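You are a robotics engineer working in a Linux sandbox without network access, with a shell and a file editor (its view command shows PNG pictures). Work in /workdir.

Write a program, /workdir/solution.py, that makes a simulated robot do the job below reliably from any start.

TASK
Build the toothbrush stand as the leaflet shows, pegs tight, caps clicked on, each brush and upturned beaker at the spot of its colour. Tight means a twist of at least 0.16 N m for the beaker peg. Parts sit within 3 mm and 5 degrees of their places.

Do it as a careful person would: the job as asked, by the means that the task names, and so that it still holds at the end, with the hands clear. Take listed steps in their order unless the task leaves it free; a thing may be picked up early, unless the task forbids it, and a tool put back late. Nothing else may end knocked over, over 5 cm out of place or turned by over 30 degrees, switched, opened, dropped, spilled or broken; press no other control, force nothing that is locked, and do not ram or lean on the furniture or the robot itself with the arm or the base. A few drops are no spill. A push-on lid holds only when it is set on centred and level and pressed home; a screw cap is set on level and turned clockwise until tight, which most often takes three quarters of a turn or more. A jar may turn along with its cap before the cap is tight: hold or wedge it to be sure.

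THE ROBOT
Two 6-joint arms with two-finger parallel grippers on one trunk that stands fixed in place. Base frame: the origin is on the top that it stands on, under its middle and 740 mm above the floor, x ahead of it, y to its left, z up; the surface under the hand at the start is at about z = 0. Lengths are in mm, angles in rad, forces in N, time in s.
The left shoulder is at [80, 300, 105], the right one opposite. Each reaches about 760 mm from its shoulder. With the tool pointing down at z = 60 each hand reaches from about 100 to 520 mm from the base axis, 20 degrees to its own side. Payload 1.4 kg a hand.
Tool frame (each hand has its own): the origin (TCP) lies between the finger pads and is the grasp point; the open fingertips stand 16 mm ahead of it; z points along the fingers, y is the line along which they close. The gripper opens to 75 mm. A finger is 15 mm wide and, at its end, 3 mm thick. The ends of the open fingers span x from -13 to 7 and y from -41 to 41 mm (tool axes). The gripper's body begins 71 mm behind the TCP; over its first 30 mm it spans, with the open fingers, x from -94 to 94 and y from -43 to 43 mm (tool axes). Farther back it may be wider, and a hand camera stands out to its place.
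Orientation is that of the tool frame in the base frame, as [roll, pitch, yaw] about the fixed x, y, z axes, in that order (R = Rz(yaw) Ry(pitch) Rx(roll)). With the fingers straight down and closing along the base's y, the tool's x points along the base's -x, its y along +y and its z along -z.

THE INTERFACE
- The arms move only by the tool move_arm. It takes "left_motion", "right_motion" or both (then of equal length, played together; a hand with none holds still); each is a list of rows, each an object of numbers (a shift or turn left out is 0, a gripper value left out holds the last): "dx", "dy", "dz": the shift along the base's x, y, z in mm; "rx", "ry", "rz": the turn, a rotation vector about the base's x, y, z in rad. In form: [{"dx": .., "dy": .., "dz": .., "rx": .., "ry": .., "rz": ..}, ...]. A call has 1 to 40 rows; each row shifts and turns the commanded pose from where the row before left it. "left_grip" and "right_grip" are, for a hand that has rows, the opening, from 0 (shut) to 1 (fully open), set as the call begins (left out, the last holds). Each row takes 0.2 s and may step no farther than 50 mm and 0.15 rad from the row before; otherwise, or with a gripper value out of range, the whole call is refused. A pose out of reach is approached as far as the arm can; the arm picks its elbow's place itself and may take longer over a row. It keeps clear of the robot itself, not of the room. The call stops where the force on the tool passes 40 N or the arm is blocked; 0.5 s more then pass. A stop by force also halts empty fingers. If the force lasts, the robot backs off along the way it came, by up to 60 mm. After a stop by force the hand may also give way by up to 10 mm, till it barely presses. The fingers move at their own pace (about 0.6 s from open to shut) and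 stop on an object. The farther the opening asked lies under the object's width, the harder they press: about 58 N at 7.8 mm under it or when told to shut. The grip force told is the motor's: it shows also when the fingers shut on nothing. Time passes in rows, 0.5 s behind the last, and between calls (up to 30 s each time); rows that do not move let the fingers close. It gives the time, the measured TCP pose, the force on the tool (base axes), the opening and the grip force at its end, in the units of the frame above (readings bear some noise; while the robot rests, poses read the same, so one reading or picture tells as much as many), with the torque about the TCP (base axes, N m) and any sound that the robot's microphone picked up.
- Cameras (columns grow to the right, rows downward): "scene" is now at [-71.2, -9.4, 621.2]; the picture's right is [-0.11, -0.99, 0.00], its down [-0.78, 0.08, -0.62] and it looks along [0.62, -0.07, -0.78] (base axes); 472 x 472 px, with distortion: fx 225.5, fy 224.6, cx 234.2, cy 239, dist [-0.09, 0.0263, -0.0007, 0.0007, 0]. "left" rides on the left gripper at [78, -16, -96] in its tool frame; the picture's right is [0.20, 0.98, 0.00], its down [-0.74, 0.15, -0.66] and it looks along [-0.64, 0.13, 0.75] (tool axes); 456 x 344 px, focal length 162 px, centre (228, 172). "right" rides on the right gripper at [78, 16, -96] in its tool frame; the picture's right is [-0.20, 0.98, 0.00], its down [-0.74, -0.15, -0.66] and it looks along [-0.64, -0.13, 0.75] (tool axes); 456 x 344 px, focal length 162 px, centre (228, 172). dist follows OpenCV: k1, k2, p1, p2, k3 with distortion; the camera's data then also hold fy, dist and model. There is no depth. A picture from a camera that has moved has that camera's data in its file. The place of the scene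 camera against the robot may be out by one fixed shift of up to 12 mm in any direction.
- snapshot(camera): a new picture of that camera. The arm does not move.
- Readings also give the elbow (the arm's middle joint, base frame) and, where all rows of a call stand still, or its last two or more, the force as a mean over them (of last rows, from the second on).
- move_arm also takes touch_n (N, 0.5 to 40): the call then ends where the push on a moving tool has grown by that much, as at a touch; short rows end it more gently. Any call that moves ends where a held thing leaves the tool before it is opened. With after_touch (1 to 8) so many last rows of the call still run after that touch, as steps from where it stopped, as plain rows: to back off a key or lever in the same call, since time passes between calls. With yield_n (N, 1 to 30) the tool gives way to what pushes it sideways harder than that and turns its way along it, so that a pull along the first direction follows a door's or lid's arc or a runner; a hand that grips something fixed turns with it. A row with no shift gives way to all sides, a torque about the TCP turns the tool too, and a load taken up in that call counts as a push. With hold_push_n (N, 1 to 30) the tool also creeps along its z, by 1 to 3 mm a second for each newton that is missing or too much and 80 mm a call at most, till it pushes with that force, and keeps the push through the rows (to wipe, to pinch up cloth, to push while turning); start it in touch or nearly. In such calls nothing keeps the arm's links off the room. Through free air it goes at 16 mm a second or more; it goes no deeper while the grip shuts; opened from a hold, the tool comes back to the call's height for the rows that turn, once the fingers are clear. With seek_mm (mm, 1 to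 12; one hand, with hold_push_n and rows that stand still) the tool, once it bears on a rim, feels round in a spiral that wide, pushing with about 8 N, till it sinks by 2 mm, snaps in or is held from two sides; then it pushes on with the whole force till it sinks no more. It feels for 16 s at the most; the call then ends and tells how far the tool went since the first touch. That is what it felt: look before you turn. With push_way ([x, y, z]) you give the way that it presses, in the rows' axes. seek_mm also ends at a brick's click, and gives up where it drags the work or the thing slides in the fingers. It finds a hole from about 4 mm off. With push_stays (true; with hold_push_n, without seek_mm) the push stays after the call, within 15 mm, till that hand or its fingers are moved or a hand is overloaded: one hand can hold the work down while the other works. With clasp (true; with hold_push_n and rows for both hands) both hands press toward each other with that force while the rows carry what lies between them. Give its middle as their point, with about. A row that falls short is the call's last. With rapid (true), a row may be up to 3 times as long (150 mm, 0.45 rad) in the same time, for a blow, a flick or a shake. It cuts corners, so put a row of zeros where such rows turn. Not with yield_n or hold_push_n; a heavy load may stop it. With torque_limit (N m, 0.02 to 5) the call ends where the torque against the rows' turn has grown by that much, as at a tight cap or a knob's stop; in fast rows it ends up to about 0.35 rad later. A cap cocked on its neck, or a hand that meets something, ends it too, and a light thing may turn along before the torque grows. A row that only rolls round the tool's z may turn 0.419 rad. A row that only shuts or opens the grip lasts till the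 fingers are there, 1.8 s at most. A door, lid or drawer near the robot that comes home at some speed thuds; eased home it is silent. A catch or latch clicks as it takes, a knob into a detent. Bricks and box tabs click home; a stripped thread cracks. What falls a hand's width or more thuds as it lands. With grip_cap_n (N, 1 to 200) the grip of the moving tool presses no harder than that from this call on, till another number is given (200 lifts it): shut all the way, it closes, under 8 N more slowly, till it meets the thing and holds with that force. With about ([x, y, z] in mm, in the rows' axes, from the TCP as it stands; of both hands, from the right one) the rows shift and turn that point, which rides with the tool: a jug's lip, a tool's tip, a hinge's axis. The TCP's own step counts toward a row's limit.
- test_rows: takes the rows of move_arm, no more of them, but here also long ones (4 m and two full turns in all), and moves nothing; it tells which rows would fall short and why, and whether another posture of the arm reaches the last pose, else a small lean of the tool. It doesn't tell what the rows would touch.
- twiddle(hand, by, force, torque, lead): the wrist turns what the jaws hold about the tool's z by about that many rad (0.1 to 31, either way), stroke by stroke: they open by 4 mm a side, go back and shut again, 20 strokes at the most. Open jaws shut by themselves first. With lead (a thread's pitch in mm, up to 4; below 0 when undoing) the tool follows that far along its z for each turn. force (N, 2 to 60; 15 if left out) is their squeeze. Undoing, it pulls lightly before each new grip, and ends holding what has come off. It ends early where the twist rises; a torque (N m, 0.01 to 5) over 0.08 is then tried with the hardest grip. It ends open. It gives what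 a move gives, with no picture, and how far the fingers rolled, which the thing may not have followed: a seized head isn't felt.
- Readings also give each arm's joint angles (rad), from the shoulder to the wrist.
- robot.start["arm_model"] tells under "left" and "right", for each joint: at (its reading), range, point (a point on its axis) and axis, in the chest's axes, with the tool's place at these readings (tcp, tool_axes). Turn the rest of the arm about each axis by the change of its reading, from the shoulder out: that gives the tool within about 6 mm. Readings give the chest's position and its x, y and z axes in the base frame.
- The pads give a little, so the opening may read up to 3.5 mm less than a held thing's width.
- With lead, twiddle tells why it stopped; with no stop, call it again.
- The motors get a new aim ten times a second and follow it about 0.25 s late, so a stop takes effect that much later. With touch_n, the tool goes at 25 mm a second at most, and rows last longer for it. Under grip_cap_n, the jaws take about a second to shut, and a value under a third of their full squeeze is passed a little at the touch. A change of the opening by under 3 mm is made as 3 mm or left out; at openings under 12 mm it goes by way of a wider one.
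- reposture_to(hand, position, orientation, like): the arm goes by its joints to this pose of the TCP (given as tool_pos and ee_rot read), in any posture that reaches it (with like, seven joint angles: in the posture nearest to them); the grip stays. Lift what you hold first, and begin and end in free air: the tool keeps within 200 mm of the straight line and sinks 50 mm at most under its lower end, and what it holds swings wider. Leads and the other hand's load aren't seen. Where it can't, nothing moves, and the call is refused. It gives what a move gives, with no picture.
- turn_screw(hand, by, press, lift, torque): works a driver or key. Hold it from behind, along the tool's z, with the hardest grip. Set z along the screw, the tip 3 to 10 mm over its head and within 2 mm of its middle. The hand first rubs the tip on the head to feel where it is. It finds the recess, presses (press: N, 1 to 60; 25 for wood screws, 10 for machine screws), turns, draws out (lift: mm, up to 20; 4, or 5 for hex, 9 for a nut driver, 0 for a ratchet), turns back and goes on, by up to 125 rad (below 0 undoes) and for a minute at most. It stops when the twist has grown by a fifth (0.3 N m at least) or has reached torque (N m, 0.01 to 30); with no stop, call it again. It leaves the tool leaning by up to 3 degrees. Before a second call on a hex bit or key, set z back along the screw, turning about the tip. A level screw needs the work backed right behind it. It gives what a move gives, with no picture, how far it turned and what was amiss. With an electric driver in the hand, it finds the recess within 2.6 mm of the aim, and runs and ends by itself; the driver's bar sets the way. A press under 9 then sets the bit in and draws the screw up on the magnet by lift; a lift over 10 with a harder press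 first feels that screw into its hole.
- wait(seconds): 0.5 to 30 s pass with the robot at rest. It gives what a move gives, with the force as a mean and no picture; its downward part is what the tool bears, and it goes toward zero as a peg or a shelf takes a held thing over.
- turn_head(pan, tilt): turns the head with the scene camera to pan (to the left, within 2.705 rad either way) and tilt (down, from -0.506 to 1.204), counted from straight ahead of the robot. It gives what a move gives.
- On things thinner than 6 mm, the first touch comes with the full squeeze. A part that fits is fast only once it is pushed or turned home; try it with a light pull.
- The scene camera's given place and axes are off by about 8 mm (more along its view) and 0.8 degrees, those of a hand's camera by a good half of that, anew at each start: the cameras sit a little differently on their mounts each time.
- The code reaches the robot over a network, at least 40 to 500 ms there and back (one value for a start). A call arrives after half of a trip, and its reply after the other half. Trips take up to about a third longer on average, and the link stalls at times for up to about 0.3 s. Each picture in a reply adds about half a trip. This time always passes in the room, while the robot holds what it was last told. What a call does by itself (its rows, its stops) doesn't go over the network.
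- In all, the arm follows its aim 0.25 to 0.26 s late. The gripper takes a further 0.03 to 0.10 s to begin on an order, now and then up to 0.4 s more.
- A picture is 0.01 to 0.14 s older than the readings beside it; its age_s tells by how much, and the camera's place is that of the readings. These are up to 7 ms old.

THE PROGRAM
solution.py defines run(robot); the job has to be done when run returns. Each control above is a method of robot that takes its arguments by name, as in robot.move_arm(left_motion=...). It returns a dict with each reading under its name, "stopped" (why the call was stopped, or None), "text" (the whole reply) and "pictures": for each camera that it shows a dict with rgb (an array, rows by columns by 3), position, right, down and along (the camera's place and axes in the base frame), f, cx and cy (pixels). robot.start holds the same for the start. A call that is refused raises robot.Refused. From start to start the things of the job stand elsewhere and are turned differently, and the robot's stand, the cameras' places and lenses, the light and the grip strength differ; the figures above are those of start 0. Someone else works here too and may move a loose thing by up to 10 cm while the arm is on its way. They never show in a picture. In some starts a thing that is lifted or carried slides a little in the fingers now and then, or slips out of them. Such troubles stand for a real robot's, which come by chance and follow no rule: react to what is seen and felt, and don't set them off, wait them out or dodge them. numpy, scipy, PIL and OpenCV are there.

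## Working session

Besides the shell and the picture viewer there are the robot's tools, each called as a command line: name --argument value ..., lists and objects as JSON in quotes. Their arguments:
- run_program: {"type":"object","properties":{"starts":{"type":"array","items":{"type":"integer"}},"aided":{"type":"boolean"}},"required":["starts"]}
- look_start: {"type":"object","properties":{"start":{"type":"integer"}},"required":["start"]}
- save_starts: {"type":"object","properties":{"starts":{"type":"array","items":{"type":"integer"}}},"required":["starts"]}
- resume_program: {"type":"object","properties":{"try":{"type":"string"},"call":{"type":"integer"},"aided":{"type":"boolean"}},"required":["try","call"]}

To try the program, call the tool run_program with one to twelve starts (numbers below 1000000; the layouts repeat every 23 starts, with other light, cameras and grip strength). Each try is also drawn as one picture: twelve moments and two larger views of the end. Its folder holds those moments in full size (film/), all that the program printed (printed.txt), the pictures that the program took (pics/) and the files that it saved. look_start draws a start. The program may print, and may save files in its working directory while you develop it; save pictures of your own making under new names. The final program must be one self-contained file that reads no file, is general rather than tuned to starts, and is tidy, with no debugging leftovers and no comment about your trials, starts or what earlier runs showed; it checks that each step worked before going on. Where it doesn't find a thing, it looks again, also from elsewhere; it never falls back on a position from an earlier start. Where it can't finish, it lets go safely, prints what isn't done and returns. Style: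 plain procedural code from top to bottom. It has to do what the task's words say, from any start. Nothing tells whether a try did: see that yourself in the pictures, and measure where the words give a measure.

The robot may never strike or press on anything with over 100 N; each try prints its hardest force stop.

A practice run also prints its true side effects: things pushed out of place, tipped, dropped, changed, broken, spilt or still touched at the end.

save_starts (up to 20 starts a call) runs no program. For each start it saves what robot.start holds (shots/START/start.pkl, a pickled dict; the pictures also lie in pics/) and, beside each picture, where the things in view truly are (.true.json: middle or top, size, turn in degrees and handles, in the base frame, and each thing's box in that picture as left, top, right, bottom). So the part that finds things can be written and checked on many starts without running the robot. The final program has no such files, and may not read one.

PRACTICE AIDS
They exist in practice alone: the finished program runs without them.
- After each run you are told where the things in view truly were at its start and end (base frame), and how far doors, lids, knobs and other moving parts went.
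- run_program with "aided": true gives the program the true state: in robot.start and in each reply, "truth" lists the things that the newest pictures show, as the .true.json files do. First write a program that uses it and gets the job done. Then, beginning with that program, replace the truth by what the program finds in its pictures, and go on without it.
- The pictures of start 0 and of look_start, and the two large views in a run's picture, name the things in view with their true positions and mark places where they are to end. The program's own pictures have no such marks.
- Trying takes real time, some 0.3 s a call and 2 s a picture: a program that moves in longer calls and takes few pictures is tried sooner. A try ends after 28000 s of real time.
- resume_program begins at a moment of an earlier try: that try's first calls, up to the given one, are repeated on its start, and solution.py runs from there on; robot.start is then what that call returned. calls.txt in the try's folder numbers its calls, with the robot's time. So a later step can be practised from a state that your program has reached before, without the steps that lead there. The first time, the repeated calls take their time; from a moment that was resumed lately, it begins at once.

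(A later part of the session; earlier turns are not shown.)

```bash
cd /workdir; cat src/k_steps.py
```

```text
# ---------------------------------------------------------------- taking and setting down

def look(arm, *first):
    """Looks with the hand, and before that with the other one if it keeps watch. Tells what the better picture shows."""
    helper = other_arm(arm)
    watched = study(snap(helper.side), first) if helper.watching else [None] * len(first)
    return [other or own for other, own in zip(watched, study(snap(arm.side), first))]


def set_gap(arm, gap, **options):
    send(arm, [arm.aim], gap, **options)


def relax(arm):
    """Aims the joints at where they are, so that the hand presses on nothing."""
    send(arm, [arm.joints + arm.lag.mean(0)])


def follow_spin(move, planned):
    """A thing that was found anew may be mapped in another of its like turns. Keeps the hand's poses as they were planned."""
    spins = turn(Z, np.arange(move.thing.kind.symmetry) * 2 * PI / move.thing.kind.symmetry)
    spin = min(spins, key=lambda spin: norm(untwist(inv(planned) @ move.thing.pose @ spin @ move.grasp)[3:]))
    move.grasp, move.goal = spin @ move.grasp, move.goal @ inv(spin)


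def approach(move):
    """Brings the open fingers round a thing, looking at it twice on the way."""
    thing, arm = move.thing, move.arm
    planned = thing.pose @ move.grasp
    take_command(arm)
    go(arm, reach(arm, planned @ shift(z=-move.back), 0.4), move.opening)
    for back in (move.back, 12):
        if back < move.back:
            slide(arm, thing.pose @ move.grasp @ shift(z=-back))
        loosen(thing, 0.15 * play_of(thing))
        if look(arm, thing)[0] is False and back == move.back:
            lose(thing, middle_of(thing))
            raise Setback("the %s is not where it was" % thing.name)
        follow_spin(move, planned)
        miss = untwist(inv(planned) @ thing.pose @ move.grasp)
        if norm(miss[:3]) > 8 or norm(miss[3:]) > 0.15:
            back_off(arm, move.back - back)
            raise Setback("the %s lies elsewhere than thought" % thing.name)
    goal, lead = thing.pose @ move.grasp, np.zeros(3)
    for attempt in range(4):
        if attempt:
            slide(arm, shift(*lead) @ goal @ shift(z=-12))
        slide(arm, shift(*lead) @ goal, 4)
        miss = untwist(inv(tool_now(arm)) @ goal)
        print("    reach", miss[:3].round(1))  # dev
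        if norm(miss[:3] / [2.5, 3.5, 3]) < 1:
            break
        lead += 0.4 * goal[:3, :3] @ np.clip(miss[:3], -6, 6)
    return miss


def seat_in_hand(move):
    """Where the closing fingers have left a thing, in the tool's frame, and the root of its covariance.

    They do not square a round handle. A slight turn seen in one is more likely a flaw of the pictures than true.
    """
    thing, to_tool = move.thing, inv(tool_now(move.arm))
    pose = twist(untwist(to_tool @ thing.pose @ move.grasp) * [1, 0, 1, 0, 1, 0]) @ inv(move.grasp)
    spin = np.sqrt(world.covariance[thing.slot, thing.slot][5, 5]) * (thing.name in FIXTURES)
    if thing.name == "brush":
        seen = untwist(inv(thing.presumed) @ thing.pose)[5]
        pose = pose @ turn(Z, untwist(inv(pose) @ to_tool @ thing.pose)[5] - seen * np.exp(-(seen / 0.12) ** 2))
        spin /= 2
    return pose, with_spin(adjoint(inv(pose)) * [0.8, 0.4, 0.8, 0.008, 0.008, 0.008], spin)


def pick(move):
    thing, arm = move.thing, move.arm
    thing.missed.append(move.key)
    reached = norm(approach(move)[:3]) < 6
    if reached:
        set_gap(arm, 0, grip_cap_n=thing.kind.squeeze)
    print("    gap", arm.gap, arm.reply[arm.side + "_grasp_force"])  # dev
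    if not reached or not -4.5 < arm.gap - move.width < 3:
        set_gap(arm, move.opening)
        back_off(arm, move.back)
        raise Setback("the fingers did not close on the %s" % thing.name)
    move.origin = Bag(goal=thing.pose, joint=thing.joint, support=thing.support)
    if thing.support:
        move.origin.goal = inv(thing.support.pose) @ thing.pose
    thing.haunts = [(end.support, end.goal, end.joint) for end in (move.origin, move) if end.support]
    believe(thing, *seat_in_hand(move))
    arm.held, arm.move, thing.holder, thing.handled = thing, move, arm, True
    if not thing.engaged:
        slide(arm, shift(z=thing.joint.lift) @ tool_now(arm))
        check_held(arm)


def check_held(arm, slack=0.02):
    thing = arm.held
    loosen(thing, slack * play_of(thing))
    look(arm, thing)
    print("    held", untwist(thing.pose @ arm.move.grasp).round(3), arm.gap)  # dev


def hand_over(arm):
    """Counts the held thing as resting where it is now; if that is at its goal, then upright and at the goal's height."""
    move, thing, joint = arm.move, arm.held, arm.move.joint
    pose, goal = tool_now(arm) @ thing.pose, goal_of(move)
    if np.abs(misses(arm)).max() < 5:
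        pose = pose_of(goal[:3, :3], np.r_[middle_of(thing, pose)[:2] - middle_of(thing, goal)[:2], 0] + goal[:3, 3])
        root = doubt_of(pose, 1 + joint.play[0], 0.3 if joint.deep else 0.7, 0.008 + joint.play[1], 0.02 + joint.play[2], thing.points.mean(0))
    else:
        root = doubt_of(pose, 4, 4, 0.05, 0.05)
    arm.held = thing.holder = None
    believe(thing, pose, root, move.support)
    thing.joint, thing.stops = joint, move.stops


def let_go(arm):
    relax(arm)
    if arm.held:
        hand_over(arm)
    set_gap(arm, arm.move.opening)
    back_off(arm, arm.move.back)


# ---------------------------------------------------------------- fitting things into their places

def goal_of(move):
    return move.support.pose @ move.goal if move.support else move.goal


def tool_for(arm, height):
    """The tool's pose that has the held thing at a height over its goal."""
    return shift(z=height) @ goal_of(arm.move) @ inv(arm.held.pose)


def misses(arm):
    """Where the held thing's ends are, counted from where the goal has them."""
    ends = arm.move.joint.ends
    return carry(tool_now(arm) @ arm.held.pose, ends) - carry(goal_of(arm.move), ends)


def height(arm):
    return misses(arm)[:, 2].max()


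def bring(arm, lift):
    """Carries the held thing to a height over its goal, which may have been moved meanwhile."""
    for _ in range(4):
        go(arm, reach(arm, tool_for(arm, lift)))
        check_held(arm)
        if norm((true_frames(arm, reach(arm, tool_for(arm, lift)))[6] - tool_now(arm))[:3, 3]) < 12:
            return
    raise Setback("could not bring the %s over its place" % arm.held.name)


def keep_watch(arm):
    """Posts the other hand where its camera sees from the side how the held thing goes in, if there is such a place."""
    helper, goal, lift = other_arm(arm), goal_of(arm.move), arm.move.joint.lift
    tools = np.array([tool_for(arm, height) for height in (lift, lift / 2, 0)] + [tool_for(arm, 0) @ shift(z=-arm.move.back)])
    stations = joints_for(arm, tools, 0.3)
    points = carry(goal, [(0, 0, z) for z in np.linspace(0, lift + 50, 9)])
    options = np.concatenate([lookouts(helper, points[2:-2], distance) for distance in (230, 290)])
    for station in stations[~np.isnan(stations[:, 0])]:
        options = options[clearance(helper, options, FULL_GAP, beside=station) > 20] if len(options) else options

    def worth(joints):
        ray = points[4] - (true_frames(helper, joints)[6] @ helper.mount.pose)[:3, 3]
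        seen = in_view(helper, joints, points, stations[0]).mean() + in_view(helper, joints, points[:5], stations[2]).mean()
        return seen * (0.5 + abs(unit(ray) @ tools[0, :3, Y])) / (300 + norm(ray))

    for joints in sorted(options[:150], key=worth, reverse=True)[:4]:
        try:
            drive(helper, joints)
        except NoWay:
            continue
        helper.watching = True
        print("    watch %d options, worth %.2f" % (len(options), 500 * worth(joints)), (true_frames(helper, joints)[6] @ helper.mount.pose)[:3, 3].round())  # dev
        return


def draw_out(arm, rim):
    if misses(arm)[:, 2].min() < rim - 2:
        press(arm, shift(z=rim + 4) @ goal_of(arm.move), [0, 0, 0], 4)
    slide(arm, tool_for(arm, rim + 7), 4, free=False)


def tip_in(arm, rim):
    """The dish dips a corner into the recess, slides to the end wall, lowers its long edge and slides to the side wall."""
    goal, (length, width, _) = goal_of(arm.move), arm.held.points.max(0)
    for end, side in RANDOM.permutation([(-1, -1), (-1, 1), (1, -1), (1, 1)]):
        corner = shift(length * end, width * side)
        poses = [goal @ shift(-back * end, -aside * side, rim - 3) @ corner @ turn(Y, end * pitch) @ turn(X, -side * 0.12) @ inv(corner)
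                 for back, aside, pitch in ((6, 4, 0.05), (0, 4, 0.05), (0, 4, 0), (0, 0, 0))]
        if not np.isnan(joints_for(arm, np.array(poses) @ inv(arm.held.pose), lean=0)).any():
            break
    slide(arm, shift(z=8) @ poses[0] @ inv(arm.held.pose))
    slide(arm, poses[0] @ inv(arm.held.pose), 2, free=False)
    state(arm, "entry %d %d" % (end, side))  # dev
    for pose, force in zip(poses[1:] + [goal], [(1.2, 0, -1.5), (0.9, 0, -2), (0, 1.6, -2), (0, 0.6, -3)]):
        press(arm, pose, goal[:3, :3] @ (np.array(force) * [end, side, 1]))
        state(arm, "tip")  # dev


def pass_rim(arm, rim):
    """Tries an opening, along a widening spiral, until the held thing goes in.

    Where it lands on something firm, the landing shows how far the arm strays. The pins sway and show nothing.
    """
    move, joint, lead, phase = arm.move, arm.move.joint, np.zeros(3), RANDOM.uniform(0, 2 * PI)
    long, firm = len(joint.ends) > 1, joint is not JOINTS["bridge"] and joint is not JOINTS["cap"]
    depth = 6 if joint.deep else 3.5
    for attempt in range(8 if joint is JOINTS["dish"] else 16):
        if attempt:
            draw_out(arm, rim)
        else:
            slide(arm, tool_for(arm, rim + 6))
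        if long or attempt % 2 == 0:
            check_held(arm)
        stray = carry(turn(Z, phase + 2.4 * attempt), [joint.spiral * (1 + move.retries / 2) * np.sqrt(attempt), 0, 0])
        if joint is JOINTS["dish"]:
            tip_in(arm, rim)
        else:
            swoop(arm, shift(*lead + stray) @ tool_for(arm, rim), goal_of(move)[:3, 3] + [0, 0, rim], depth + 2 * joint.deep)
        if long and height(arm) < rim - 0.5:
            check_held(arm, 0.25)
        state(arm, "peck")  # dev
        lead -= 0.6 * firm * np.clip(misses(arm).mean(0) - stray, -3, 3) * [1, 1, 0]
        if rim - depth - 0.5 < height(arm) < (rim - 1.5 if joint is JOINTS["bridge"] else np.inf):
            press(arm, shift(*stray) @ shift(z=rim - depth - 2.5) @ goal_of(move), [0, 0, -1])
            if long and height(arm) < rim - 2:
                check_held(arm, 0.1)
            state(arm, "rub")  # dev
        if height(arm) < rim - depth:
            return
    draw_out(arm, rim)
    raise Setback("the %s does not go in" % arm.held.name)


def set_down(arm):
    slide(arm, tool_for(arm, 8))
    slide(arm, tool_for(arm, -1.5), 2.5, free=False)
    state(arm, "down")  # dev


def centre(arm):
    """Lands a loosely fitting thing, and lands it anew until it is in the middle of its play."""
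    def miss():
        return (carry(tool_now(arm) @ arm.held.pose, pivot) - carry(goal_of(arm.move), pivot * [0, 0, 1])) * [1, 1, 0]

    pivot = np.array(arm.move.joint.pivot, float)
    lead = -goal_of(arm.move)[:3, :2] @ pivot[:2]
    slide(arm, tool_for(arm, 7))
    check_held(arm)
    if norm(miss()) > 8:
        raise Setback("the %s is not in its place" % arm.held.name)
    for _ in range(8):
        swoop(arm, shift(*lead) @ tool_for(arm, 0), carry(goal_of(arm.move), pivot), 2)
        lead -= 0.25 * np.clip(miss(), -3, 3)
        state(arm, "centre %s" % miss().round(1))  # dev
        check_held(arm)
        lead -= 0.2 * np.clip(miss(), -3, 3)
        state(arm, "      seen %s" % miss().round(1))  # dev
        if norm(miss()) < 1 and height(arm) < 3 or norm(miss()) > 8:
            break


def push_home(arm):
    for force in (2, 4, 7):
        press(arm, goal_of(arm.move), [0, 0, -force])
        state(arm, "home")  # dev
        if height(arm) < 1.5:
            break


def click_on(arm):
    for force in (7, 14, 19, 24, 29, 35, 42):
        if not arm.clicked:
            press(arm, goal_of(arm.move), [0, 0, -force], 4)
            state(arm, "click")  # dev
    press(arm, goal_of(arm.move), [0, 0, -2], 3)
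    print("clicked", arm.clicked, height(arm).round(1))  # dev
    if not (arm.clicked or arm.held.engaged):
        raise Setback("the cap does not click on")


def round_peg(arm, angles):
    """The postures that have the hand on the peg, turned clockwise by some angles."""
    return joints_for(arm, goal_of(arm.move) @ turn(Z, -angles) @ shift(z=1) @ arm.move.grasp, 0.02, 0.05)


def turn_peg(arm, angles, force):
    """Turns the peg while pressing on it, which keeps the foot from turning along. Gives the twist."""
    rub(arm, round_peg(arm, angles), goal_of(arm.move)[:3, 3], force)
    print("    turn %.2f twist %.2f gap %.1f" % (angles[-1], arm.reply[arm.side + "_wrist_torque"][Z], arm.gap), ((tool_now(arm) @ inv(arm.move.grasp) @ shift(z=88))[:3, 3] - carry(goal_of(arm.move), [0, 0, 88])).round(1), np.round(arm.reply[arm.side + "_force"]), "t=%.0f" % world.robot.time)  # dev
    return arm.reply[arm.side + "_wrist_torque"][Z]


def stroke_of(arm):
    """The angles through which the hand has room to turn round the peg."""
    angles = np.arange(-30, 31) * 0.135
    path = round_peg(arm, angles)
    free = ~np.isnan(path[:, 0])
    free[free] = clearance(arm, path[free], arm.move.opening, ignoring=arm.move.thing) > 0
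    runs = label(free)[0]
    angles = angles[free & (runs == runs[np.argmin(np.abs(angles) + 10 * ~free)])]
    if len(angles) < 7:
        raise Setback("no room to turn the peg")
    return angles


def grip_peg(arm, squeeze):
    set_gap(arm, 0, grip_cap_n=squeeze)
    if arm.gap < arm.move.width - 6:
        raise Setback("the fingers did not close on the peg")


def tighten(arm, start):
    """Turns on in small steps with the hardest grip. True once the peg bears well over the twist that is asked."""
    grip_peg(arm, 200)
    return any(turn_peg(arm, np.array([angle]), 13) > 3.5 * TIGHT for angle in start + 0.045 * np.arange(1, 14))


def screw_on(arm):
    """Runs the peg down stroke by stroke, in a grip that slips when it seats, and then tightens it."""
    move, angles = arm.move, stroke_of(arm)
    stroke, turned, snug, twists = angles[angles > 0], 0, False, []
    while turned < 2 * THREAD:
        if snug or turned > 1.1 * THREAD:
            if tighten(arm, angles[0]):
                return
            stroke, turned = stroke[5:], turned + 0.6
        grip_peg(arm, 15)
        for part in np.array_split(stroke, 1 + len(stroke) // 16) if len(stroke) else []:
            twists.append(turn_peg(arm, part, 5))
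            turned += 0.135 * len(part)
            snug = twists[-1] > min(np.median(twists) + 0.09, 2 * TIGHT) or arm.gap < move.width - 4
            if snug:
                break
        send(arm, [arm.joints + arm.lag.mean(0)] * 2, move.opening)
        path = round_peg(arm, angles)
        glide(arm, path[:1 + travel(path, arm.joints).argmin()][::-1])
        if turned < 8:
            look(arm)
            glide(arm, round_peg(arm, angles[:1]))
        stroke = angles[1:]
    raise Setback("the peg does not get tight")


def deliver(arm):
    thing, joint = arm.held, arm.move.joint
    arm.clicked = False
    if not thing.engaged:
        bring(arm, joint.lift)
    if joint.deep:
        keep_watch(arm)
    for rim in [] if thing.engaged else joint.rims:
        pass_rim(arm, rim)
    if joint is JOINTS["cap"]:
        click_on(arm)
    elif joint is JOINTS["peg"]:
        if thing.engaged:
            arm.move.goal = arm.move.origin.goal
        press(arm, goal_of(arm.move), [0, 0, -3])
        hand_over(arm)
        thing.engaged = True
        try:
            screw_on(arm)
        except Setback:
            let_go(arm)
            raise
    elif joint.play[0] < 0.8:
        push_home(arm)
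    elif arm.move.place is None:
        set_down(arm)
    else:
        centre(arm)
    let_go(arm)


# ---------------------------------------------------------------- the job

def sits(thing, sideways, yaw=PI):
    """Whether a thing, as last seen, sits upright at its place on the foot, to within some mm and rad."""
    rest = named("foot")[0].pose @ thing.place
    miss, lean = middle_of(thing) - middle_of(thing, rest), norm(thing.pose[:3, Z] - rest[:3, Z])
    turned = abs(untwist(inv(rest) @ thing.pose)[5]) if thing.kind.symmetry == 1 else 0
    if yaw < PI: print("placed", thing.name, thing.paint, miss.round(1), "%.3f yaw %.2f" % (lean, untwist(inv(rest) @ thing.pose)[5]), thing.sighting and "q %.2f" % thing.sighting.quality, "t=%.0f" % world.robot.time)  # dev
    return norm(miss[:2]) < sideways and abs(miss[Z]) < 4.5 and lean < 0.085 and turned < yaw


def check_placed(thing):
    """Opens a place again if a second look bears out that the thing sits badly. A loose part may need only setting right.

    A brush is kept near enough by its holes but is free to turn; a beaker has more play on its peg than is allowed.
    """
    limits = {"brush": (4, 0.14), "beaker": (1.7, 1)}.get(thing.name if thing.tries < 4 else None, (4.5, 1))
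    if sits(thing, *limits):
        return
    loosen(thing, 0.3 * play_of(thing))
    seen = look_closely(thing)
    if seen and sits(thing, *limits):
        return
    thing.engaged = seen and thing.joint.deep and sits(thing, 6)
    if thing.engaged and not plan(thing, thing.place, 0):
        return print("The %s %s sits off centre, out of the hands' reach." % (thing.paint, thing.name))
    thing.place = None
    raise Setback("the %s does not sit right" % thing.name)


def see_again(arm, thing):
    """Whether a thing just let go shows where it should be. A beaker is always viewed from elsewhere too."""
    seen = look(arm, thing)[0]
    if not seen or thing.name == "beaker":
        return look_closely(thing) or seen
    return seen


def finish(move):
    """Takes the held thing to its goal and looks whether it sits there, unless its click or its twist has shown that."""
    thing, arm, joint = move.thing, move.arm, move.joint
    deliver(arm)
    if joint is JOINTS["cap"] or joint is JOINTS["peg"]:
        thing.place, thing.engaged = move.place, True
    elif not see_again(arm, thing):
        lose(thing, middle_of(thing))
        raise Setback("the %s is not where it was set down" % thing.name)
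    elif move.place is not None:
        thing.place, thing.engaged, thing.tries = move.place, True, thing.tries + 1
        check_placed(thing)
    if move.place is not None and joint.play[0] < 0.8:
        believe(thing, goal_of(move), doubt_of(goal_of(move), joint.play[0], 0.2, *joint.play[1:]), move.support)
    if move.place is not None or move.goal is not move.origin.goal:
        thing.missed = []
    park(other_arm(arm))


def carry_on(arm):
    """After a setback with a thing in the hand: tries once more, then puts it back, and at last just lets go."""
    move = arm.move
    move.retries += 1
    if move.retries > 3 or arm.held.engaged:
        return let_go(arm)
    if move.retries > 1:
        move.thing.failed += [move.end_key] * (move.place is not None)
        move.goal, move.joint, move.support = move.origin.goal, move.origin.joint, move.origin.support
        move.place, move.stops = None, []
    finish(move)


def open_tasks():
    """The things that could go to the open places of the first step that has any."""
    for step in world.steps:
        tasks = [(thing, place) for name, paint, place in step if not any(thing.place is place for thing in named(name))
                 for thing in named(name) if thing.place is None and paint in (None, thing.paint)]
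        if tasks:
            return tasks
    return []


def inspect():
    """Looks the stand over from both sides. The places of loose parts that have shifted are open again."""
    parts = named("beaker") + named("brush")
    for thing in parts:
        loosen(thing, doubt_of(thing.pose, 1, 0, 0.015, 0.05, thing.points.mean(0)))
    for arm in world.arms:
        calibrate(arm, 1)
    for thing in parts:
        check_placed(thing)


def advance():
    """Makes the next move of the job. False when none is left."""
    study(snap("scene"))
    for arm in world.arms:
        if arm.held:
            carry_on(arm)
            return True
    explore()
    if not open_tasks():
        inspect()
    if not open_tasks():
        return False
    move = choose(open_tasks())
    print("move", move.thing.name, move.thing.paint, move.arm.side, "tilt %.0f cost %.1f" % (np.degrees(move.tilt), move.cost), goal_of(move)[:3, 3].round(), "t=%.0f" % world.robot.time)  # dev
    pick(move)
    finish(move)
    foot = named("foot")[0]
    loosen(foot, doubt_of(foot.pose, 0.2, 0, 0, 0.001))
    return True


def build():
    setbacks = 0
    while setbacks < PATIENCE:
        checkpoint()  # dev
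        try:
            if not advance():
                return
        except (Setback, world.robot.Refused) as setback:
            print("Setback:", setback)
            setbacks += 1
    raise Setback("too many setbacks")


def withdraw():
    """Sets down what is still held and takes both hands away from the stand."""
    for arm in 3 * world.arms:
        try:
            if arm.held:
                arm.move.retries = max(arm.move.retries, 1)
                carry_on(arm)
            park(arm)
        except (Setback, world.robot.Refused) as setback:
            print("Setback:", setback)


def places():
    """The steps of the leaflet: each a list of a kind of thing, its paint if that matters, and its place on the foot."""
    brushes, beakers = linear_sum_assignment(-world.spots[:4, :4])[1], linear_sum_assignment(-world.spots[4:, 4:])[1] + 4
    return [[("dish", None, shift(z=14.5))], [("post", None, shift(x, 0, 7.5)) for x in (-SOCKET_X, SOCKET_X)],
            [("bridge", None, shift(z=100.8))], [("cap", None, shift(x, 0, 112.8)) for x in (-SOCKET_X, SOCKET_X)],
            [("peg", None, shift(x, 0, FOOT_TOP)) for x in (-STUD_X, STUD_X)],
            [("beaker", paint, shift(SPOTS[k, 0], 0, 32.6)) for paint, k in zip(SPOT_PAINTS[4:], beakers)],
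            [("brush", paint, shift(SPOTS[k, 0], 0, BRUSH_Z)) for paint, k in zip(SPOT_PAINTS, brushes)]]
```

```bash
cd /workdir; cat src/j_grasp.py src/g_plan.py
```

```text
# ---------------------------------------------------------------- choosing grasps

def grasps_of(kind):
    """All ways to hold a kind of thing, by hold and tilt, and by the turn about its z."""
    if kind.grasps is None:
        tilts = np.arange(-24, 24) * PI / 24
        x, z, width, reach, cost, tilt = np.array([hold + (tilt,) for hold in kind.holds for tilt in tilts]).T
        poses = turn(Z, np.arange(kind.turns) * 2 * PI / kind.turns) \
            @ (shift(x, 0, z) @ turn(Y, tilt) @ turn(X, PI) @ shift(z=-reach))[:, None]
        points = carry(inv(poses), kind.points)
        ahead, across, depth = np.moveaxis(points, -1, 0)
        cuts = np.array(FINGER_CUTS)[::-1]
        between = (depth < 16) & (ahead < 10) & (ahead > np.interp(depth, cuts[:, 0], cuts[:, 2]) - 7)
        balls = np.array(HAND_BALLS + CAMERA_BALLS + [(x, -y, z, r) for x, y, z, r in CAMERA_BALLS])
        fits = ((np.abs(across) * between).max(2) < width[:, None] / 2 + 1.5) \
            & ((norm(points[..., None, :] - balls[:, :3], axis=-1) - balls[:, 3]).min((2, 3)) > 4)
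        kind.grasps = Bag(poses=poses, tilt=tilt, width=width, back=np.maximum(28 - (depth * between).min(2), 40),
                          cost=np.where(fits, cost[:, None], np.inf))
    return kind.grasps


def crowding(arm, brush, tool):
    """The cost of coming near the other brushes with the open hand, as they lean over at the lightest touch."""
    balls = hand_balls(arm, brush.kind.holds[0][2] + 2 * SPARE)
    centres = carry(tool @ shift(z=[0, -12, -24, -36]), balls[:, :3]).reshape(-1, 3)
    rooms = [(distances(centres, other) - np.tile(balls[:, 3], 4)).min() for other in obstacles()
             if other.name == "brush" and other is not brush]
    return 0.5 * np.maximum(10 - np.array(rooms), 0).sum()


def assess(arm, thing, pose, joint):
    """The cost of each grasp for taking a thing from a pose or leaving it there."""
    grasps = grasps_of(thing.kind)
    tools = pose @ grasps.poses
    tilt = grasps.tilt[:, None]
    allowed = (tools[..., 2, 2] < -0.2) & (tilt > joint.tilts[0] - 0.01) & (tilt < joint.tilts[1] + 0.01)
    costs = np.where(allowed, grasps.cost + joint.care * np.abs(tilt), np.inf)
    k = np.nonzero(costs < np.inf)
    stations = [shift(z=height) @ tools[k] for height in (0, 8, joint.lift / 2, joint.lift)] \
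        + [tools[k] @ shift(z=-share * grasps.back[k]) for share in (0.5, 1)]
    joints = joints_for(arm, np.array(stations), -LEEWAY, np.array([0, 0.03, 0.07, 0.15, 0.15, 0.35])[:, None])
    reached = ~np.isnan(joints).any((0, 2)) & (joints[..., 2].min(0) > LEAST_BEND)
    strain = 0.3 * joints[0, :, 4] ** 2 + 0.05 * joints[0, :, 5] ** 2 + 8 * np.maximum(0.75 - joints[..., 2].min(0), 0) \
        + 8 * np.maximum(np.abs(joints[..., 4:]).max(0) - HIGHEST[4:] + 0.2, 0).sum(1)
    costs[k] += np.where(reached, 0.5 * (1 + tools[k][:, 2, 2]) + strain, np.inf)
    for width in np.unique(grasps.width[k[0][reached]]):
        some = reached & (grasps.width[k[0]] == width)
        room = clearance(arm, joints[:, some].reshape(-1, 6), width + 2 * SPARE, ignoring=thing).reshape(6, -1)
        room[:2] = np.minimum(room[:2], clearance(arm, joints[:2, some].reshape(-1, 6), width, ignoring=thing).reshape(2, -1))
        costs[k[0][some], k[1][some]] += np.where(room.min(0) > 0.5, (2 / (np.maximum(room, 0) + 1)).sum(0), np.inf)
    for hold, copy in np.argwhere(costs < np.inf) if thing.name == "brush" else []:
        costs[hold, copy] += crowding(arm, thing, tools[hold, copy])
    return costs


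def site(thing, pose, joint, support, blocked=()):
    """A pose of a thing with the costs of both arms. Grasps that its symmetry makes alike count as their best one.

    On its stud, a peg costs the more the fewer of them there are, as the strokes get short.
    """
    costs = np.array([assess(arm, thing, pose, joint) for arm in world.arms])
    for side, hold, copy in blocked:
        costs[side, max(hold - 1, 0):hold + 2, np.arange(copy - 2, copy + 3) % thing.kind.turns] += 1
        costs[side, hold, copy] += 2
    if joint is JOINTS["peg"]:
        costs += 40 / np.maximum((costs < np.inf).sum(2, keepdims=True), 1)
    costs = costs.reshape(2, costs.shape[1], thing.kind.symmetry, -1)
    return Bag(pose=pose, joint=joint, support=support, costs=costs.min(2), copies=costs.argmin(2))


def occupant(name, pose):
    """The thing of a kind that is at a pose, or None."""
    return next((thing for thing in obstacles() if thing.name == name and norm(thing.pose[:3, 3] - pose[:3, 3]) < 17), None)


def stopovers(thing, count):
    """Where a thing could be set down to be gripped anew: at random on bare table, or a brush in a free hole."""
    others = [other for other in obstacles() if other is not thing]
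    if thing.name == "brush":
        _, holes, depth = FIXTURES["brush"]
        rack, foot = named("rack")[0], named("foot")[0]
        for pose, joint, support in [(rack.pose @ shift(x, 0, depth), JOINTS["rack"], rack) for x in holes] \
                + [(foot.pose @ shift(x, 0, BRUSH_Z), JOINTS["brush"], foot) for x in BRUSH_X]:
            if not occupant("brush", pose):
                yield from ((pose @ turn(Z, yaw), joint, support) for yaw in np.arange(8) * PI / 4)
        return
    points = table_points()
    points = points[np.min([distances(points + [0, 0, 5], other) for other in others], 0) > 50]
    nearness = np.exp(-(norm(points - named("foot")[0].pose[:3, 3], axis=1) / 220) ** 2)
    for point in RANDOM.choice(points, count, p=nearness / nearness.sum()):
        rest = thing.kind.rests[RANDOM.integers(len(thing.kind.rests))]
        pose = shift(*point) @ turn(Z, RANDOM.uniform(-PI, PI)) @ shift(*-carry(rest, thing.points).mean(0)[:2]) @ rest
        outline = carry(pose, thing.points)
        if min(distances(outline, other).min() for other in others) > 25 and all(over_table(p, 60) for p in outline[::10]):
            yield pose, JOINTS["table"], None


def plan(thing, place, count):
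    """The first move on the cheapest way to a place on the foot, with stopovers unless count is 0; or None."""
    foot = named("foot")[0]
    there = occupant(thing.name, foot.pose @ place)
    if there is not thing and (there or thing.engaged):
        return None
    sites = [site(thing, thing.pose, thing.joint, thing.support, thing.missed),
             site(thing, foot.pose @ place, JOINTS[thing.name], foot, thing.failed)]
    if not all((entry.costs < np.inf).any() for entry in sites):
        return None
    sites += [site(thing, *stop) for stop in thing.stops + (list(stopovers(thing, count)) if count and not thing.engaged else [])]
    table = np.array([entry.costs.ravel() for entry in sites])
    moves = np.array([(row + table).min(1) for row in table]) + 5
    totals, onward = dijkstra(np.where(moves < np.inf, moves, 0), indices=1, return_predecessors=True)
    if totals[0] == np.inf:
        return None
    start, end, later = sites[0], sites[onward[0]], onward[onward[0]]
    k = np.unravel_index((start.costs + end.costs).argmin(), start.costs.shape)
    grasps, period = grasps_of(thing.kind), start.costs.shape[2]
    which, turns = (k[1], start.copies[k] * period + k[2]), end.copies[k] - start.copies[k]
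    support, goal = end.support, end.pose @ turn(Z, turns * 2 * PI / thing.kind.symmetry)
    return Bag(thing=thing, arm=world.arms[k[0]], key=(k[0],) + which, end_key=k[:2] + (end.copies[k] * period + k[2],),
               grasp=grasps.poses[which], back=grasps.back[which],
               width=grasps.width[k[1]], opening=grasps.width[k[1]] + 2 * SPARE, tilt=grasps.tilt[k[1]],
               support=support, goal=inv(support.pose) @ goal if support else goal, joint=end.joint,
               place=place if end is sites[1] else None, cost=totals[0], retries=0,
               stops=[(sites[later].pose, sites[later].joint, sites[later].support)] if later > 1 else [])


def outlook(tasks):
    """For each of some brushes, what it costs to place them all if that one goes first.

    One that needs a stopover had better go early, while holes are still free.
    """
    totals = []
    for thing, place in tasks:
        move, pose = plan(thing, place, 0), thing.pose
        thing.pose = named("foot")[0].pose @ place
        later = min(outlook([task for task in tasks if task[0] is not thing]), default=0)
        thing.pose = pose
        totals.append(later + (move.cost if move else 30 - len(tasks)))
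    return totals


def choose(tasks):
    """The next move for any of some things with their places. The search widens for as long as the best one is poor."""
    if tasks[0][0].name == "brush":
        searches = [([tasks[k]], count) for k in np.argsort(outlook(tasks)) for count in (0, 1)]
    else:
        searches = [(tasks, 0)] + [([task], count) for count in (60, 150, 300) for task in tasks]
    best = None
    for some, count in searches:
        best = min(filter(None, [best] + [plan(*task, count) for task in some]), key=lambda move: move.cost, default=None)
        if best and best.cost < (45 if count else 22):
            break
    if best:
        return best
    for thing, _ in tasks:
        thing.confirmed = thing.engaged
    raise Setback("no way to take the %s to its place" % tasks[0][0].name)


# ---------------------------------------------------------------- keeping clear

LEVERS = np.array([400, 400, 350, 230, 170, 110])
SIGHT = 40.0
PADDING = {"pedestal": 20, "mast": 5}
NOTHING = np.zeros((0, 4))


def other_arm(arm):
    return next(other for other in world.arms if other is not arm)


def distances(points, thing):
    """How far points are at least from a thing."""
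    local = (points - thing.pose[:3, 3]) @ thing.pose[:3, :3]
    return np.min([(local @ solid.normals.T - solid.offsets).max(1) for solid in thing.solids if solid.role != "mark"], 0)


def obstacles():
    """The things that stand about, and the room over a fixture whose parts have not all been seen yet."""
    things = [thing for thing in world.things + world.fixed if thing.pose is not None and not thing.holder]
    for name, (holder, holes, depth) in FIXTURES.items():
        fixture = named(holder)[0]
        if fixture.pose is not None and any(thing.pose is None and not thing.handled for thing in named(name)):
            height = depth + KINDS[name].points[:, 2].max()
            things.append(Bag(name="room", pose=fixture.pose, solids=[box(0, 0, 0, height, 2 * holes[-1] + 30, 40)]))
    return things


def load_of(arm):
    """Small balls along the edges of the held thing."""
    return np.pad(carry(arm.held.pose, arm.held.points), ((0, 0), (0, 1)), constant_values=2) if arm.held else NOTHING


def clearance(arm, joints, gap, load=NOTHING, ignoring=None, beside=None):
    """The least distance of the arm and its load from everything else, up to SIGHT.

    Large parts count as padded, and the wrist has to stay ahead of the shoulder's axis. The fingers may graze the table
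    to take a thin thing. The other arm is taken to be at rest, unless its joints are given as beside.
    """
    joints, other = np.asarray(joints), other_arm(arm)
    centres, radii = robot_balls(arm, joints, np.r_[hand_balls(arm, gap), load])
    radii[:len(LINK_BALLS + HAND_BALLS + CAMERA_BALLS)] += 4
    points, sizes = centres.reshape(-1, 3), np.tile(radii, len(joints))
    beyond_wrist = np.tile(np.arange(len(radii)) >= len(LINK_BALLS), len(joints))
    floor = 130 * any(thing.pose is None for thing in world.things) - 3 * bool(ignoring and ignoring.name in FIXTURES)
    room = np.minimum(points[:, 2] - sizes - floor * beyond_wrist, SIGHT)
    for thing in obstacles():
        if thing is ignoring:
            continue
        corners = carry(thing.pose, np.concatenate([solid.corners for solid in thing.solids]))
        near = np.flatnonzero(points[:, 2] - sizes < corners[:, 2].max() + SIGHT)
        for axis in (X, Y):
            near = near[np.abs(points[near, axis] - (corners[:, axis].max() + corners[:, axis].min()) / 2)
                        < np.ptp(corners[:, axis]) / 2 + sizes[near] + SIGHT]
        if thing is arm.pedestal:
            near = near[beyond_wrist[near]]
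        padding = PADDING.get(thing.name, 0) * (sizes[near] > 10)
        room[near] = np.minimum(room[near], distances(points[near], thing) - sizes[near] - padding)
    far_centres, far_radii = robot_balls(other, other.rest if beside is None else beside,
                                         np.r_[hand_balls(other, FULL_GAP), load_of(other)])
    near = np.flatnonzero(((points > far_centres.min(0) - 150) & (points < far_centres.max(0) + 150)).all(1))
    if len(near):
        room[near] = np.minimum(room[near], (cdist(points[near], far_centres) - far_radii).min(1) - sizes[near] - 10)
    room, hand = room.reshape(len(joints), -1), slice(len(LINK_BALLS), None)
    for k in range(5):
        room[:, hand] = np.minimum(room[:, hand], norm(centres[:, hand] - centres[:, k:k + 1], axis=2) - radii[hand] - radii[k])
    outreach = np.sin(np.cumsum(joints[:, 1:4], 1) - [0, CRANK, 0]) @ [UPPER_ARM, FOREARM, WRIST]
    return np.minimum(room.min(1), outreach - 30)


def travel(one, other):
    return norm((one - other) * LEVERS, axis=-1)


def route(arm, goal, gap):
    """Joint waypoints from where the arm is to the goal, or None: the shortest clear way through random postures."""
    ends, load, beside = np.array([arm.joints, goal]), load_of(arm), other_arm(arm).joints
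    at_ends = clearance(arm, ends, gap, load, beside=beside)

    def clear(joints):
        needed = np.minimum(margin, (at_ends - 1.5 + 0.2 * np.maximum(travel(joints[:, None], ends) - 10, 0)).min(1))
        return clearance(arm, joints, gap, load, beside=beside) >= needed

    def passable(one, other):
        return clear(np.linspace(one, other, 5 + int(travel(one, other) / 14))).all()

    for count, spread, margin in ((0, 0, 20), (200, 0.3, 20), (500, 0.6, 20), (700, 0.6, 12), (900, 1.0, 12), (900, 0.6, 7)):
        nodes = ends[0] + np.clip(RANDOM.uniform(-0.3, 1.3, (count, 1)), 0, 1) * (ends[1] - ends[0])
        strays = RANDOM.normal(size=(count, 6)) * [0.7, 0.7, 0.7, 1, 1, 1.5] - [0, 0.5, 0.3, 0, 0, 0]
        nodes = np.clip(nodes + RANDOM.uniform(0.1, 1, (count, 1)) * spread * strays, LOWEST, HIGHEST)
        nodes = np.r_[ends, nodes[clear(nodes)]] if count else ends
        costs, checked = travel(nodes[:, None], nodes) ** 2 + 1000, set()
        for _ in range(80):
            before = dijkstra(costs, indices=1, return_predecessors=True)[1]
            if before[0] < 0:
                break
            way = [0]
            while way[-1] != 1:
                way.append(before[way[-1]])
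            blocked = [(a, b) for a, b in set(zip(way, way[1:])) - checked if not passable(nodes[a], nodes[b])]
            checked.update(zip(way, way[1:]))
            for a, b in blocked:
                costs[a, b] = costs[b, a] = 0
            if not blocked:
                kept = [0]
                while kept[-1] < len(way) - 1:
                    kept.append(next(k for k in range(len(way) - 1, 0, -1)
                                     if k == kept[-1] + 1 or passable(nodes[way[kept[-1]]], nodes[way[k]])))
                return nodes[way][kept]
    return None
```

```bash
cd /workdir; cat src/e_vision.py; cat dev/ed.py dev/build.py
```

```text
# ---------------------------------------------------------------- pictures

def view_of(camera, picture):
    """A picture with its lens, its colours against those of the table, and the robot as it then stood."""
    arm = next((arm for arm in world.arms if arm.side == camera), None)
    rgb = np.asarray(picture["rgb"], np.float32)
    view = Bag(arm=arm, given=given_pose(picture), rgb=rgb, light=(rgb / 255) ** 2.2, maps={},
               focal=np.array([picture["f"], picture.get("fy", picture["f"])]),
               middle=np.array([picture["cx"], picture["cy"]]) - 0.5, lens=np.array(picture.get("dist", [0.0] * 5)))
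    if arm:
        note_joints(arm, solve(arm.shoulder, view.given @ inv(arm.given_mount)))
    view.joints = {arm.side: arm.joints for arm in world.arms}
    view.hands = {arm.side: Bag(name="hand", paint="dark", solids=hand_solids(arm.gap), gap=arm.gap, holder=arm,
                                pose=np.eye(4), slot=None, coarse=3, vague=0, loose=False, confirmed=True) for arm in world.arms}
    logs = np.log(rgb + 4)
    colours = np.dstack([logs[..., 0] - logs[..., 2], logs[..., 1] - (logs[..., 0] + logs[..., 2]) / 2, logs.mean(2)])
    lit = colours[:150 if arm else None:2, ::2].reshape(-1, 3)
    lit = lit[lit[:, 2] > np.median(lit[:, 2]) - 0.6]
    bluest = lit[:, 0] < np.percentile(lit[:, 0], 8) + 0.08
    table, before = np.median(lit[bluest], 0), world.table_colours.get(camera)
    if before is not None and table[0] > before[0] + 0.06:
        table = before
    world.table_colours[camera] = table
    view.colours = colours - table
    return view


def given_pose(picture):
    axes = Rotation.from_matrix(np.c_[picture["right"], picture["down"], picture["along"]])
    return pose_of(axes.as_matrix(), np.array(picture["position"], float))


def likeness(view, paint):
    """How much each pixel looks like a paint, from 0 to 1."""
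    if paint not in view.maps:
        low, high = np.array(PAINTS[paint], np.float32).T
        outside = np.maximum(np.maximum(low - view.colours, view.colours - high), 0) / np.float32([0.05, 0.04, 0.13])
        view.maps[paint] = np.exp(-0.5 * (outside ** 2).sum(2))
    return view.maps[paint]


def distort(view, flat):
    k1, k2, p1, p2, k3 = view.lens
    if not k1:
        return flat
    square = np.minimum((flat ** 2).sum(-1, keepdims=True), 4)
    return (flat * (1 + square * (k1 + square * (k2 + square * k3)))
            + 2 * flat[..., :1] * flat[..., 1:] * [p1, p2] + (square + 2 * flat ** 2) * [p2, p1])


def pixels_of(view, points):
    return distort(view, points[..., :2] / np.maximum(points[..., 2:], 1)) * view.focal + view.middle


def rays_of(view, pixels):
    flat = wanted = (pixels - view.middle) / view.focal
    for _ in range(6):
        flat = flat + wanted - distort(view, flat)
    return np.concatenate([flat, np.ones_like(flat[..., :1])], -1)


def lookup(image, pixels):
    return cv2.remap(image, pixels.astype(np.float32), None, cv2.INTER_LINEAR, borderMode=cv2.BORDER_REPLICATE)


def stage(view):
    """All known solids and the balls of the arms, in the camera's frame."""
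    to_eye = inv(eye_of(view)[0])
    things = [thing for thing in world.things + world.fixed if thing.pose is not None]
    things += [view.hands[view.arm.side]] if view.arm else []
    tools = {arm.side: true_frames(arm, view.joints[arm.side])[6] for arm in world.arms}
    poses = [to_eye @ (tools[thing.holder.side] @ thing.pose if thing.holder else thing.pose) for thing in things]
    balls = [robot_balls(arm, view.joints[arm.side],
                         np.zeros((0, 4)) if arm is view.arm else hand_balls(arm, view.hands[arm.side].gap))
             for arm in world.arms]
    return Bag(things=list(zip(things, poses)), centres=carry(to_eye, np.concatenate([b[0] for b in balls])),
               radii=np.concatenate([b[1] for b in balls]))


def first_hits(things, rays):
    """For rays from the camera: the depth of the first solid they meet, and the number of its thing."""
    depths, owners, ways = np.full(len(rays), np.inf), np.full(len(rays), -1), unit(rays)
    for number, (thing, pose) in enumerate(things):
        for solid in thing.solids:
            if solid.role == "mark":
                continue
            centre = carry(pose, solid.centre)
            along = ways @ centre
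            near = np.flatnonzero((centre @ centre - along ** 2 < solid.radius ** 2) & (along > -solid.radius))
            if len(near):
                normals = solid.normals @ pose[:3, :3].T
                rates = rays[near] @ normals.T + 1e-12
                reach = (solid.offsets + normals @ pose[:3, 3]) / rates
                entry, leave = np.where(rates < 0, reach, -np.inf).max(1), np.where(rates > 0, reach, np.inf).min(1)
                hit = (entry < leave) & (entry > 0) & (entry < depths[near])
                depths[near[hit]], owners[near[hit]] = entry[hit], number
    return depths, owners


def behind_arms(scenery, points):
    ways = unit(points)
    along = ways @ scenery.centres.T
    crossed = (scenery.centres ** 2).sum(1) - along ** 2 < (scenery.radii + 3) ** 2
    return (crossed & (along > 0) & (along < norm(points, axis=1)[:, None])).any(1)


def solid_edges(view, solid, pose):
    """Points on the outline and the creases of a solid: each with a neighbour along the edge and one on the face.

    Where a box shows a face nearly edge on, the outline cannot be told from the crease next to it and is left out.
    """
    eye = -pose[:3, 3] @ pose[:3, :3]
    front = solid.normals @ eye > solid.offsets
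    one, other = front[solid.edges[:, 2]], front[solid.edges[:, 3]]
    chosen = (one != other) | (one & other & solid.sharp & (solid.role == "body"))
    edges, crease = solid.edges[chosen], (one & other)[chosen]
    if not len(edges):
        return np.zeros((0, 10))
    starts, ends = solid.corners[edges[:, 0]], solid.corners[edges[:, 1]]
    lengths = norm(unit(starts - eye) - unit(ends - eye), axis=1) * view.focal[0] + 1e-9
    count = int(np.clip(lengths.sum() / 2.5, 16, 200))
    stations = (np.arange(count) + 0.5) * lengths.sum() / count
    k = np.searchsorted(np.cumsum(lengths), stations)
    share = ((np.cumsum(lengths)[k] - stations) / lengths[k])[:, None]
    points = starts[k] * share + ends[k] * (1 - share)
    along, inward = unit(ends - starts)[k], solid.middles[np.where(front[edges[k, 3]], edges[k, 3], edges[k, 2])] - points
    widths = 2 * view.focal[0] * np.abs((unit(np.cross(points - eye, along)) * inward).sum(1)) / norm(points - eye, axis=1)
    distinct = crease[k] | (widths > 4) | (solid.role != "body" or len(solid.corners) > 8)
    return np.c_[points, points + 0.01 * along, points + 0.01 * unit(inward), crease[k]][distinct]


def visible_edges(view, scenery, thing, pose):
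    """The edges of a thing that the camera can see, with normals that point away from its paint."""
    solids = [solid for solid in thing.solids if solid.role != "blind"]
    found = [solid_edges(view, solid, pose) for solid in solids]
    mark, faint = np.repeat([(solid.role == "mark", solid.faint) for solid in solids], [len(rows) for rows in found], 0).T
    found = np.concatenate(found)
    crease, seen = found[:, 9] > 0, carry(pose, found[:, :9].reshape(-1, 3, 3))
    pixels, along, inward = np.moveaxis(pixels_of(view, seen), 1, 0)
    normals = unit((along - pixels)[:, ::-1] * [1, -1])
    normals *= (np.sign(((pixels - inward) * normals).sum(1)) * np.where(mark, -1, 1))[:, None]
    seen, size = seen[:, 0], np.array(view.rgb.shape[1::-1])
    k = np.flatnonzero((seen[:, 2] > 15) & (pixels > 3).all(1) & (pixels < size - 4).all(1))
    things = [(thing, pose)] + [entry for entry in scenery.things if entry[0] is not thing]
    beside = [rays_of(view, pixels[k] + side * normals[k]) for side in (2, -2)]
    depths, owners = (hits.reshape(3, -1) for hits in first_hits(things, np.concatenate([seen[k] / seen[k, 2:]] + beside)))
    alike = np.array([other.paint == thing.paint for other, _ in things] + [False])[owners[1]]
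    hidden = (depths[0] < seen[k, 2] - 1) | ((depths[1:] < seen[k, 2] - 3) & (owners[1:] > 0)).any(0)
    k = k[~hidden & ~(alike & ~crease[k] & ~mark[k]) & ~behind_arms(scenery, seen[k])]
    return Bag(points=found[k, :3], pixels=pixels[k], normals=normals[k], crease=crease[k], telling=~(crease | faint)[k],
               share=len(k) / max(len(found), 1))


def edge_slopes(view, edges, pose):
    """How far each edge moves along its normal, in pixels, with each component of a twist of the thing."""
    seen = carry(pose, edges.points)
    across = edges.normals * view.focal / seen[:, 2:]
    pull = np.c_[across, -(across * seen[:, :2]).sum(1) / seen[:, 2]] @ pose[:3, :3]
    return np.c_[pull, np.cross(edges.points, pull)]


def match_edges(view, paint, edges, reach):
    """How far along each normal the picture has an edge with the paint behind it, and whether it has one."""
    steps = np.arange(-reach - 3, reach + 3.1, 0.5)
    line = edges.pixels[:, None] + steps[:, None] * edges.normals[:, None]
    sideways = (edges.normals[:, ::-1] * [0.7, -0.7])[:, None]
    light = sum(lookup(view.light, line + k * sideways) for k in (-1, 0, 1)) / 3
    painted = lookup(likeness(view, paint), line)
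    change = norm(np.gradient(light, axis=1), axis=2)
    contrast = norm(np.gradient(light ** 0.45, axis=1), axis=2)
    inner = slice(6, -6)
    peaks = (contrast[:, inner] >= contrast[:, 5:-7]) & (contrast[:, inner] >= contrast[:, 7:-5])
    before, after = np.max([painted[:, k:k - 12] for k in (0, 2, 4)], 0), painted[:, 10:-2]
    scores = peaks * np.minimum(contrast[:, inner], 0.05) * before * np.where(edges.crease[:, None], 1, 1 - 0.7 * after)
    best = (scores * np.exp(-0.5 * (steps[inner] / reach) ** 2)).argmax(1)
    rows = np.arange(len(best))
    window = change[rows[:, None], best[:, None] + np.arange(3, 10)]
    window = np.maximum(window - 0.3 * window.max(1, keepdims=True), 1e-9)
    return steps[best + 6] + window @ np.arange(-1.5, 1.6, 0.5) / window.sum(1), scores[rows, best] > 0.005


def rough_fit(view, scenery, thing, pose, root):
    """Draws poses from what is known and keeps closing in on those that best enclose the thing's paint."""
    mean, spread = np.zeros(6), 1.3 * np.eye(6)
    for _ in range(7):
        edges = visible_edges(view, scenery, thing, pose @ twist(root @ mean))
        k = np.flatnonzero(~edges.crease)
        if len(k) < 8:
            break
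        reach = np.sqrt(((edge_slopes(view, edges, pose) @ root @ spread) ** 2).sum(1).mean())
        if reach < 1:
            break
        k, blur = k[::1 + len(k) // 90], np.clip(reach / 2, 1, 5)
        painted = cv2.GaussianBlur(likeness(view, thing.paint), (0, 0), blur)
        draws = mean + RANDOM.normal(size=(300, 6)) @ spread.T
        pixels = pixels_of(view, carry(pose @ twist(draws @ root.T), edges.points[k]))
        step = (blur + 0.5) * edges.normals[k]
        scores = (lookup(painted, pixels - step) - lookup(painted, pixels + step)).mean(1) - 0.002 * (draws ** 2).sum(1)
        best = draws[np.argsort(-scores)[:30]]
        mean, spread = best.mean(0), np.linalg.cholesky(np.cov(best.T) + 0.1 * spread @ spread.T)
    return mean


def vagueness(thing, pose):
    """The covariance of what one picture cannot tell.

    That is how far off a thing is, above all if seen end on, how it leans toward the camera, and how it is turned.
    """
    middle = thing.solids[0].centre
    ray = middle + pose[:3, 3] @ pose[:3, :3]
    across = np.cross(unit(ray), [0, 0, 1])
    root = np.c_[np.r_[ray / np.clip(2 * norm(across), 0.2, 1), 0, 0, 0], np.r_[np.cross(middle, across), across]]
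    root = with_spin(root, 1.2 + 4 * across[Y] ** 4) * thing.vague
    return root @ root.T


def fit(view, scenery, thing, pose, root):
    """Fits a thing's edges to the picture, from a pose before the camera and the root of its covariance."""
    guess = rough_fit(view, scenery, thing, pose, root)
    for reach in (4, 3, 2, 1.5):
        fitted = pose @ twist(root @ guess)
        edges = visible_edges(view, scenery, thing, fitted)
        if edges.telling.sum() < 8:
            return None
        offsets, found = match_edges(view, thing.paint, edges, reach)
        slopes = edge_slopes(view, edges, fitted)
        noise, rates, start = max(reach / 5, 0.35) * np.where(edges.crease, 1.5, 1), slopes @ root, guess
        misses = offsets
        for scale in (4, 2, 1, 1):
            trust = found / noise ** 2 / (1 + (misses / noise / scale) ** 2) / (1 + found.sum() / ALIKE_POINTS)
            guess = np.linalg.solve(rates.T * trust @ rates + np.eye(6), rates.T * trust @ (offsets + rates @ start))
            misses = offsets - rates @ (guess - start)
    good = found & (np.abs(misses) < 0.8)
    information = slopes.T * trust @ slopes + 1e-6 * np.eye(6) / MODEL_ERROR ** 2
    alone = np.linalg.solve(information, slopes.T * trust @ offsets)
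    model_error = np.diag((thing.coarse + 2 * (not view.arm)) * MODEL_ERROR) ** 2 + vagueness(thing, fitted)
    weight = np.linalg.cholesky(inv(inv(information) + model_error)).T
    return Bag(pose=fitted, weight=weight, rest=alone, quality=good[edges.telling].mean(), count=good[~edges.crease].sum(),
               share=edges.share, surprise=norm(guess), best=pose @ twist(root @ guess), edges=edges, offsets=offsets, found=found)
def sub(f,a,b):
    f='/workdir/src/'+f.removesuffix('.py')+'.py' if '/' not in f else f
    s=open(f).read(); assert s.count(a)==1,(f,s.count(a),a); open(f,'w').write(s.replace(a,b))
"""build.py final | build.py [resume=path] [exp=file] [report] [limit=N]"""
import sys,glob,re
src=''.join(open(f).read() for f in sorted(glob.glob('/workdir/src/*.py')))
A=dict((a.split('=')+[1])[:2] for a in sys.argv[1:])
if 'final' in A:
    src=''.join(l for l in src.splitlines(True) if not l.rstrip().endswith('# dev'));src=re.sub(r'\n{4,}','\n\n\n',src)
else:
    src+=open('/workdir/dev/tail.py').read()+'\nRESUME=%r\nREPORT=%r\nKEEP=%r\nLIMIT=%s\nSETBACKS=%s\n'%(A.get('resume') and '/workdir/'+A['resume'],'report' in A,'nokeep' not in A,A.get('limit',999),A.get('setbacks',3))
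    if 'exp' in A: src+=open('/workdir/dev/'+A['exp']).read()
compile(src,'solution.py','exec');open('/workdir/solution.py','w').write(src)
```

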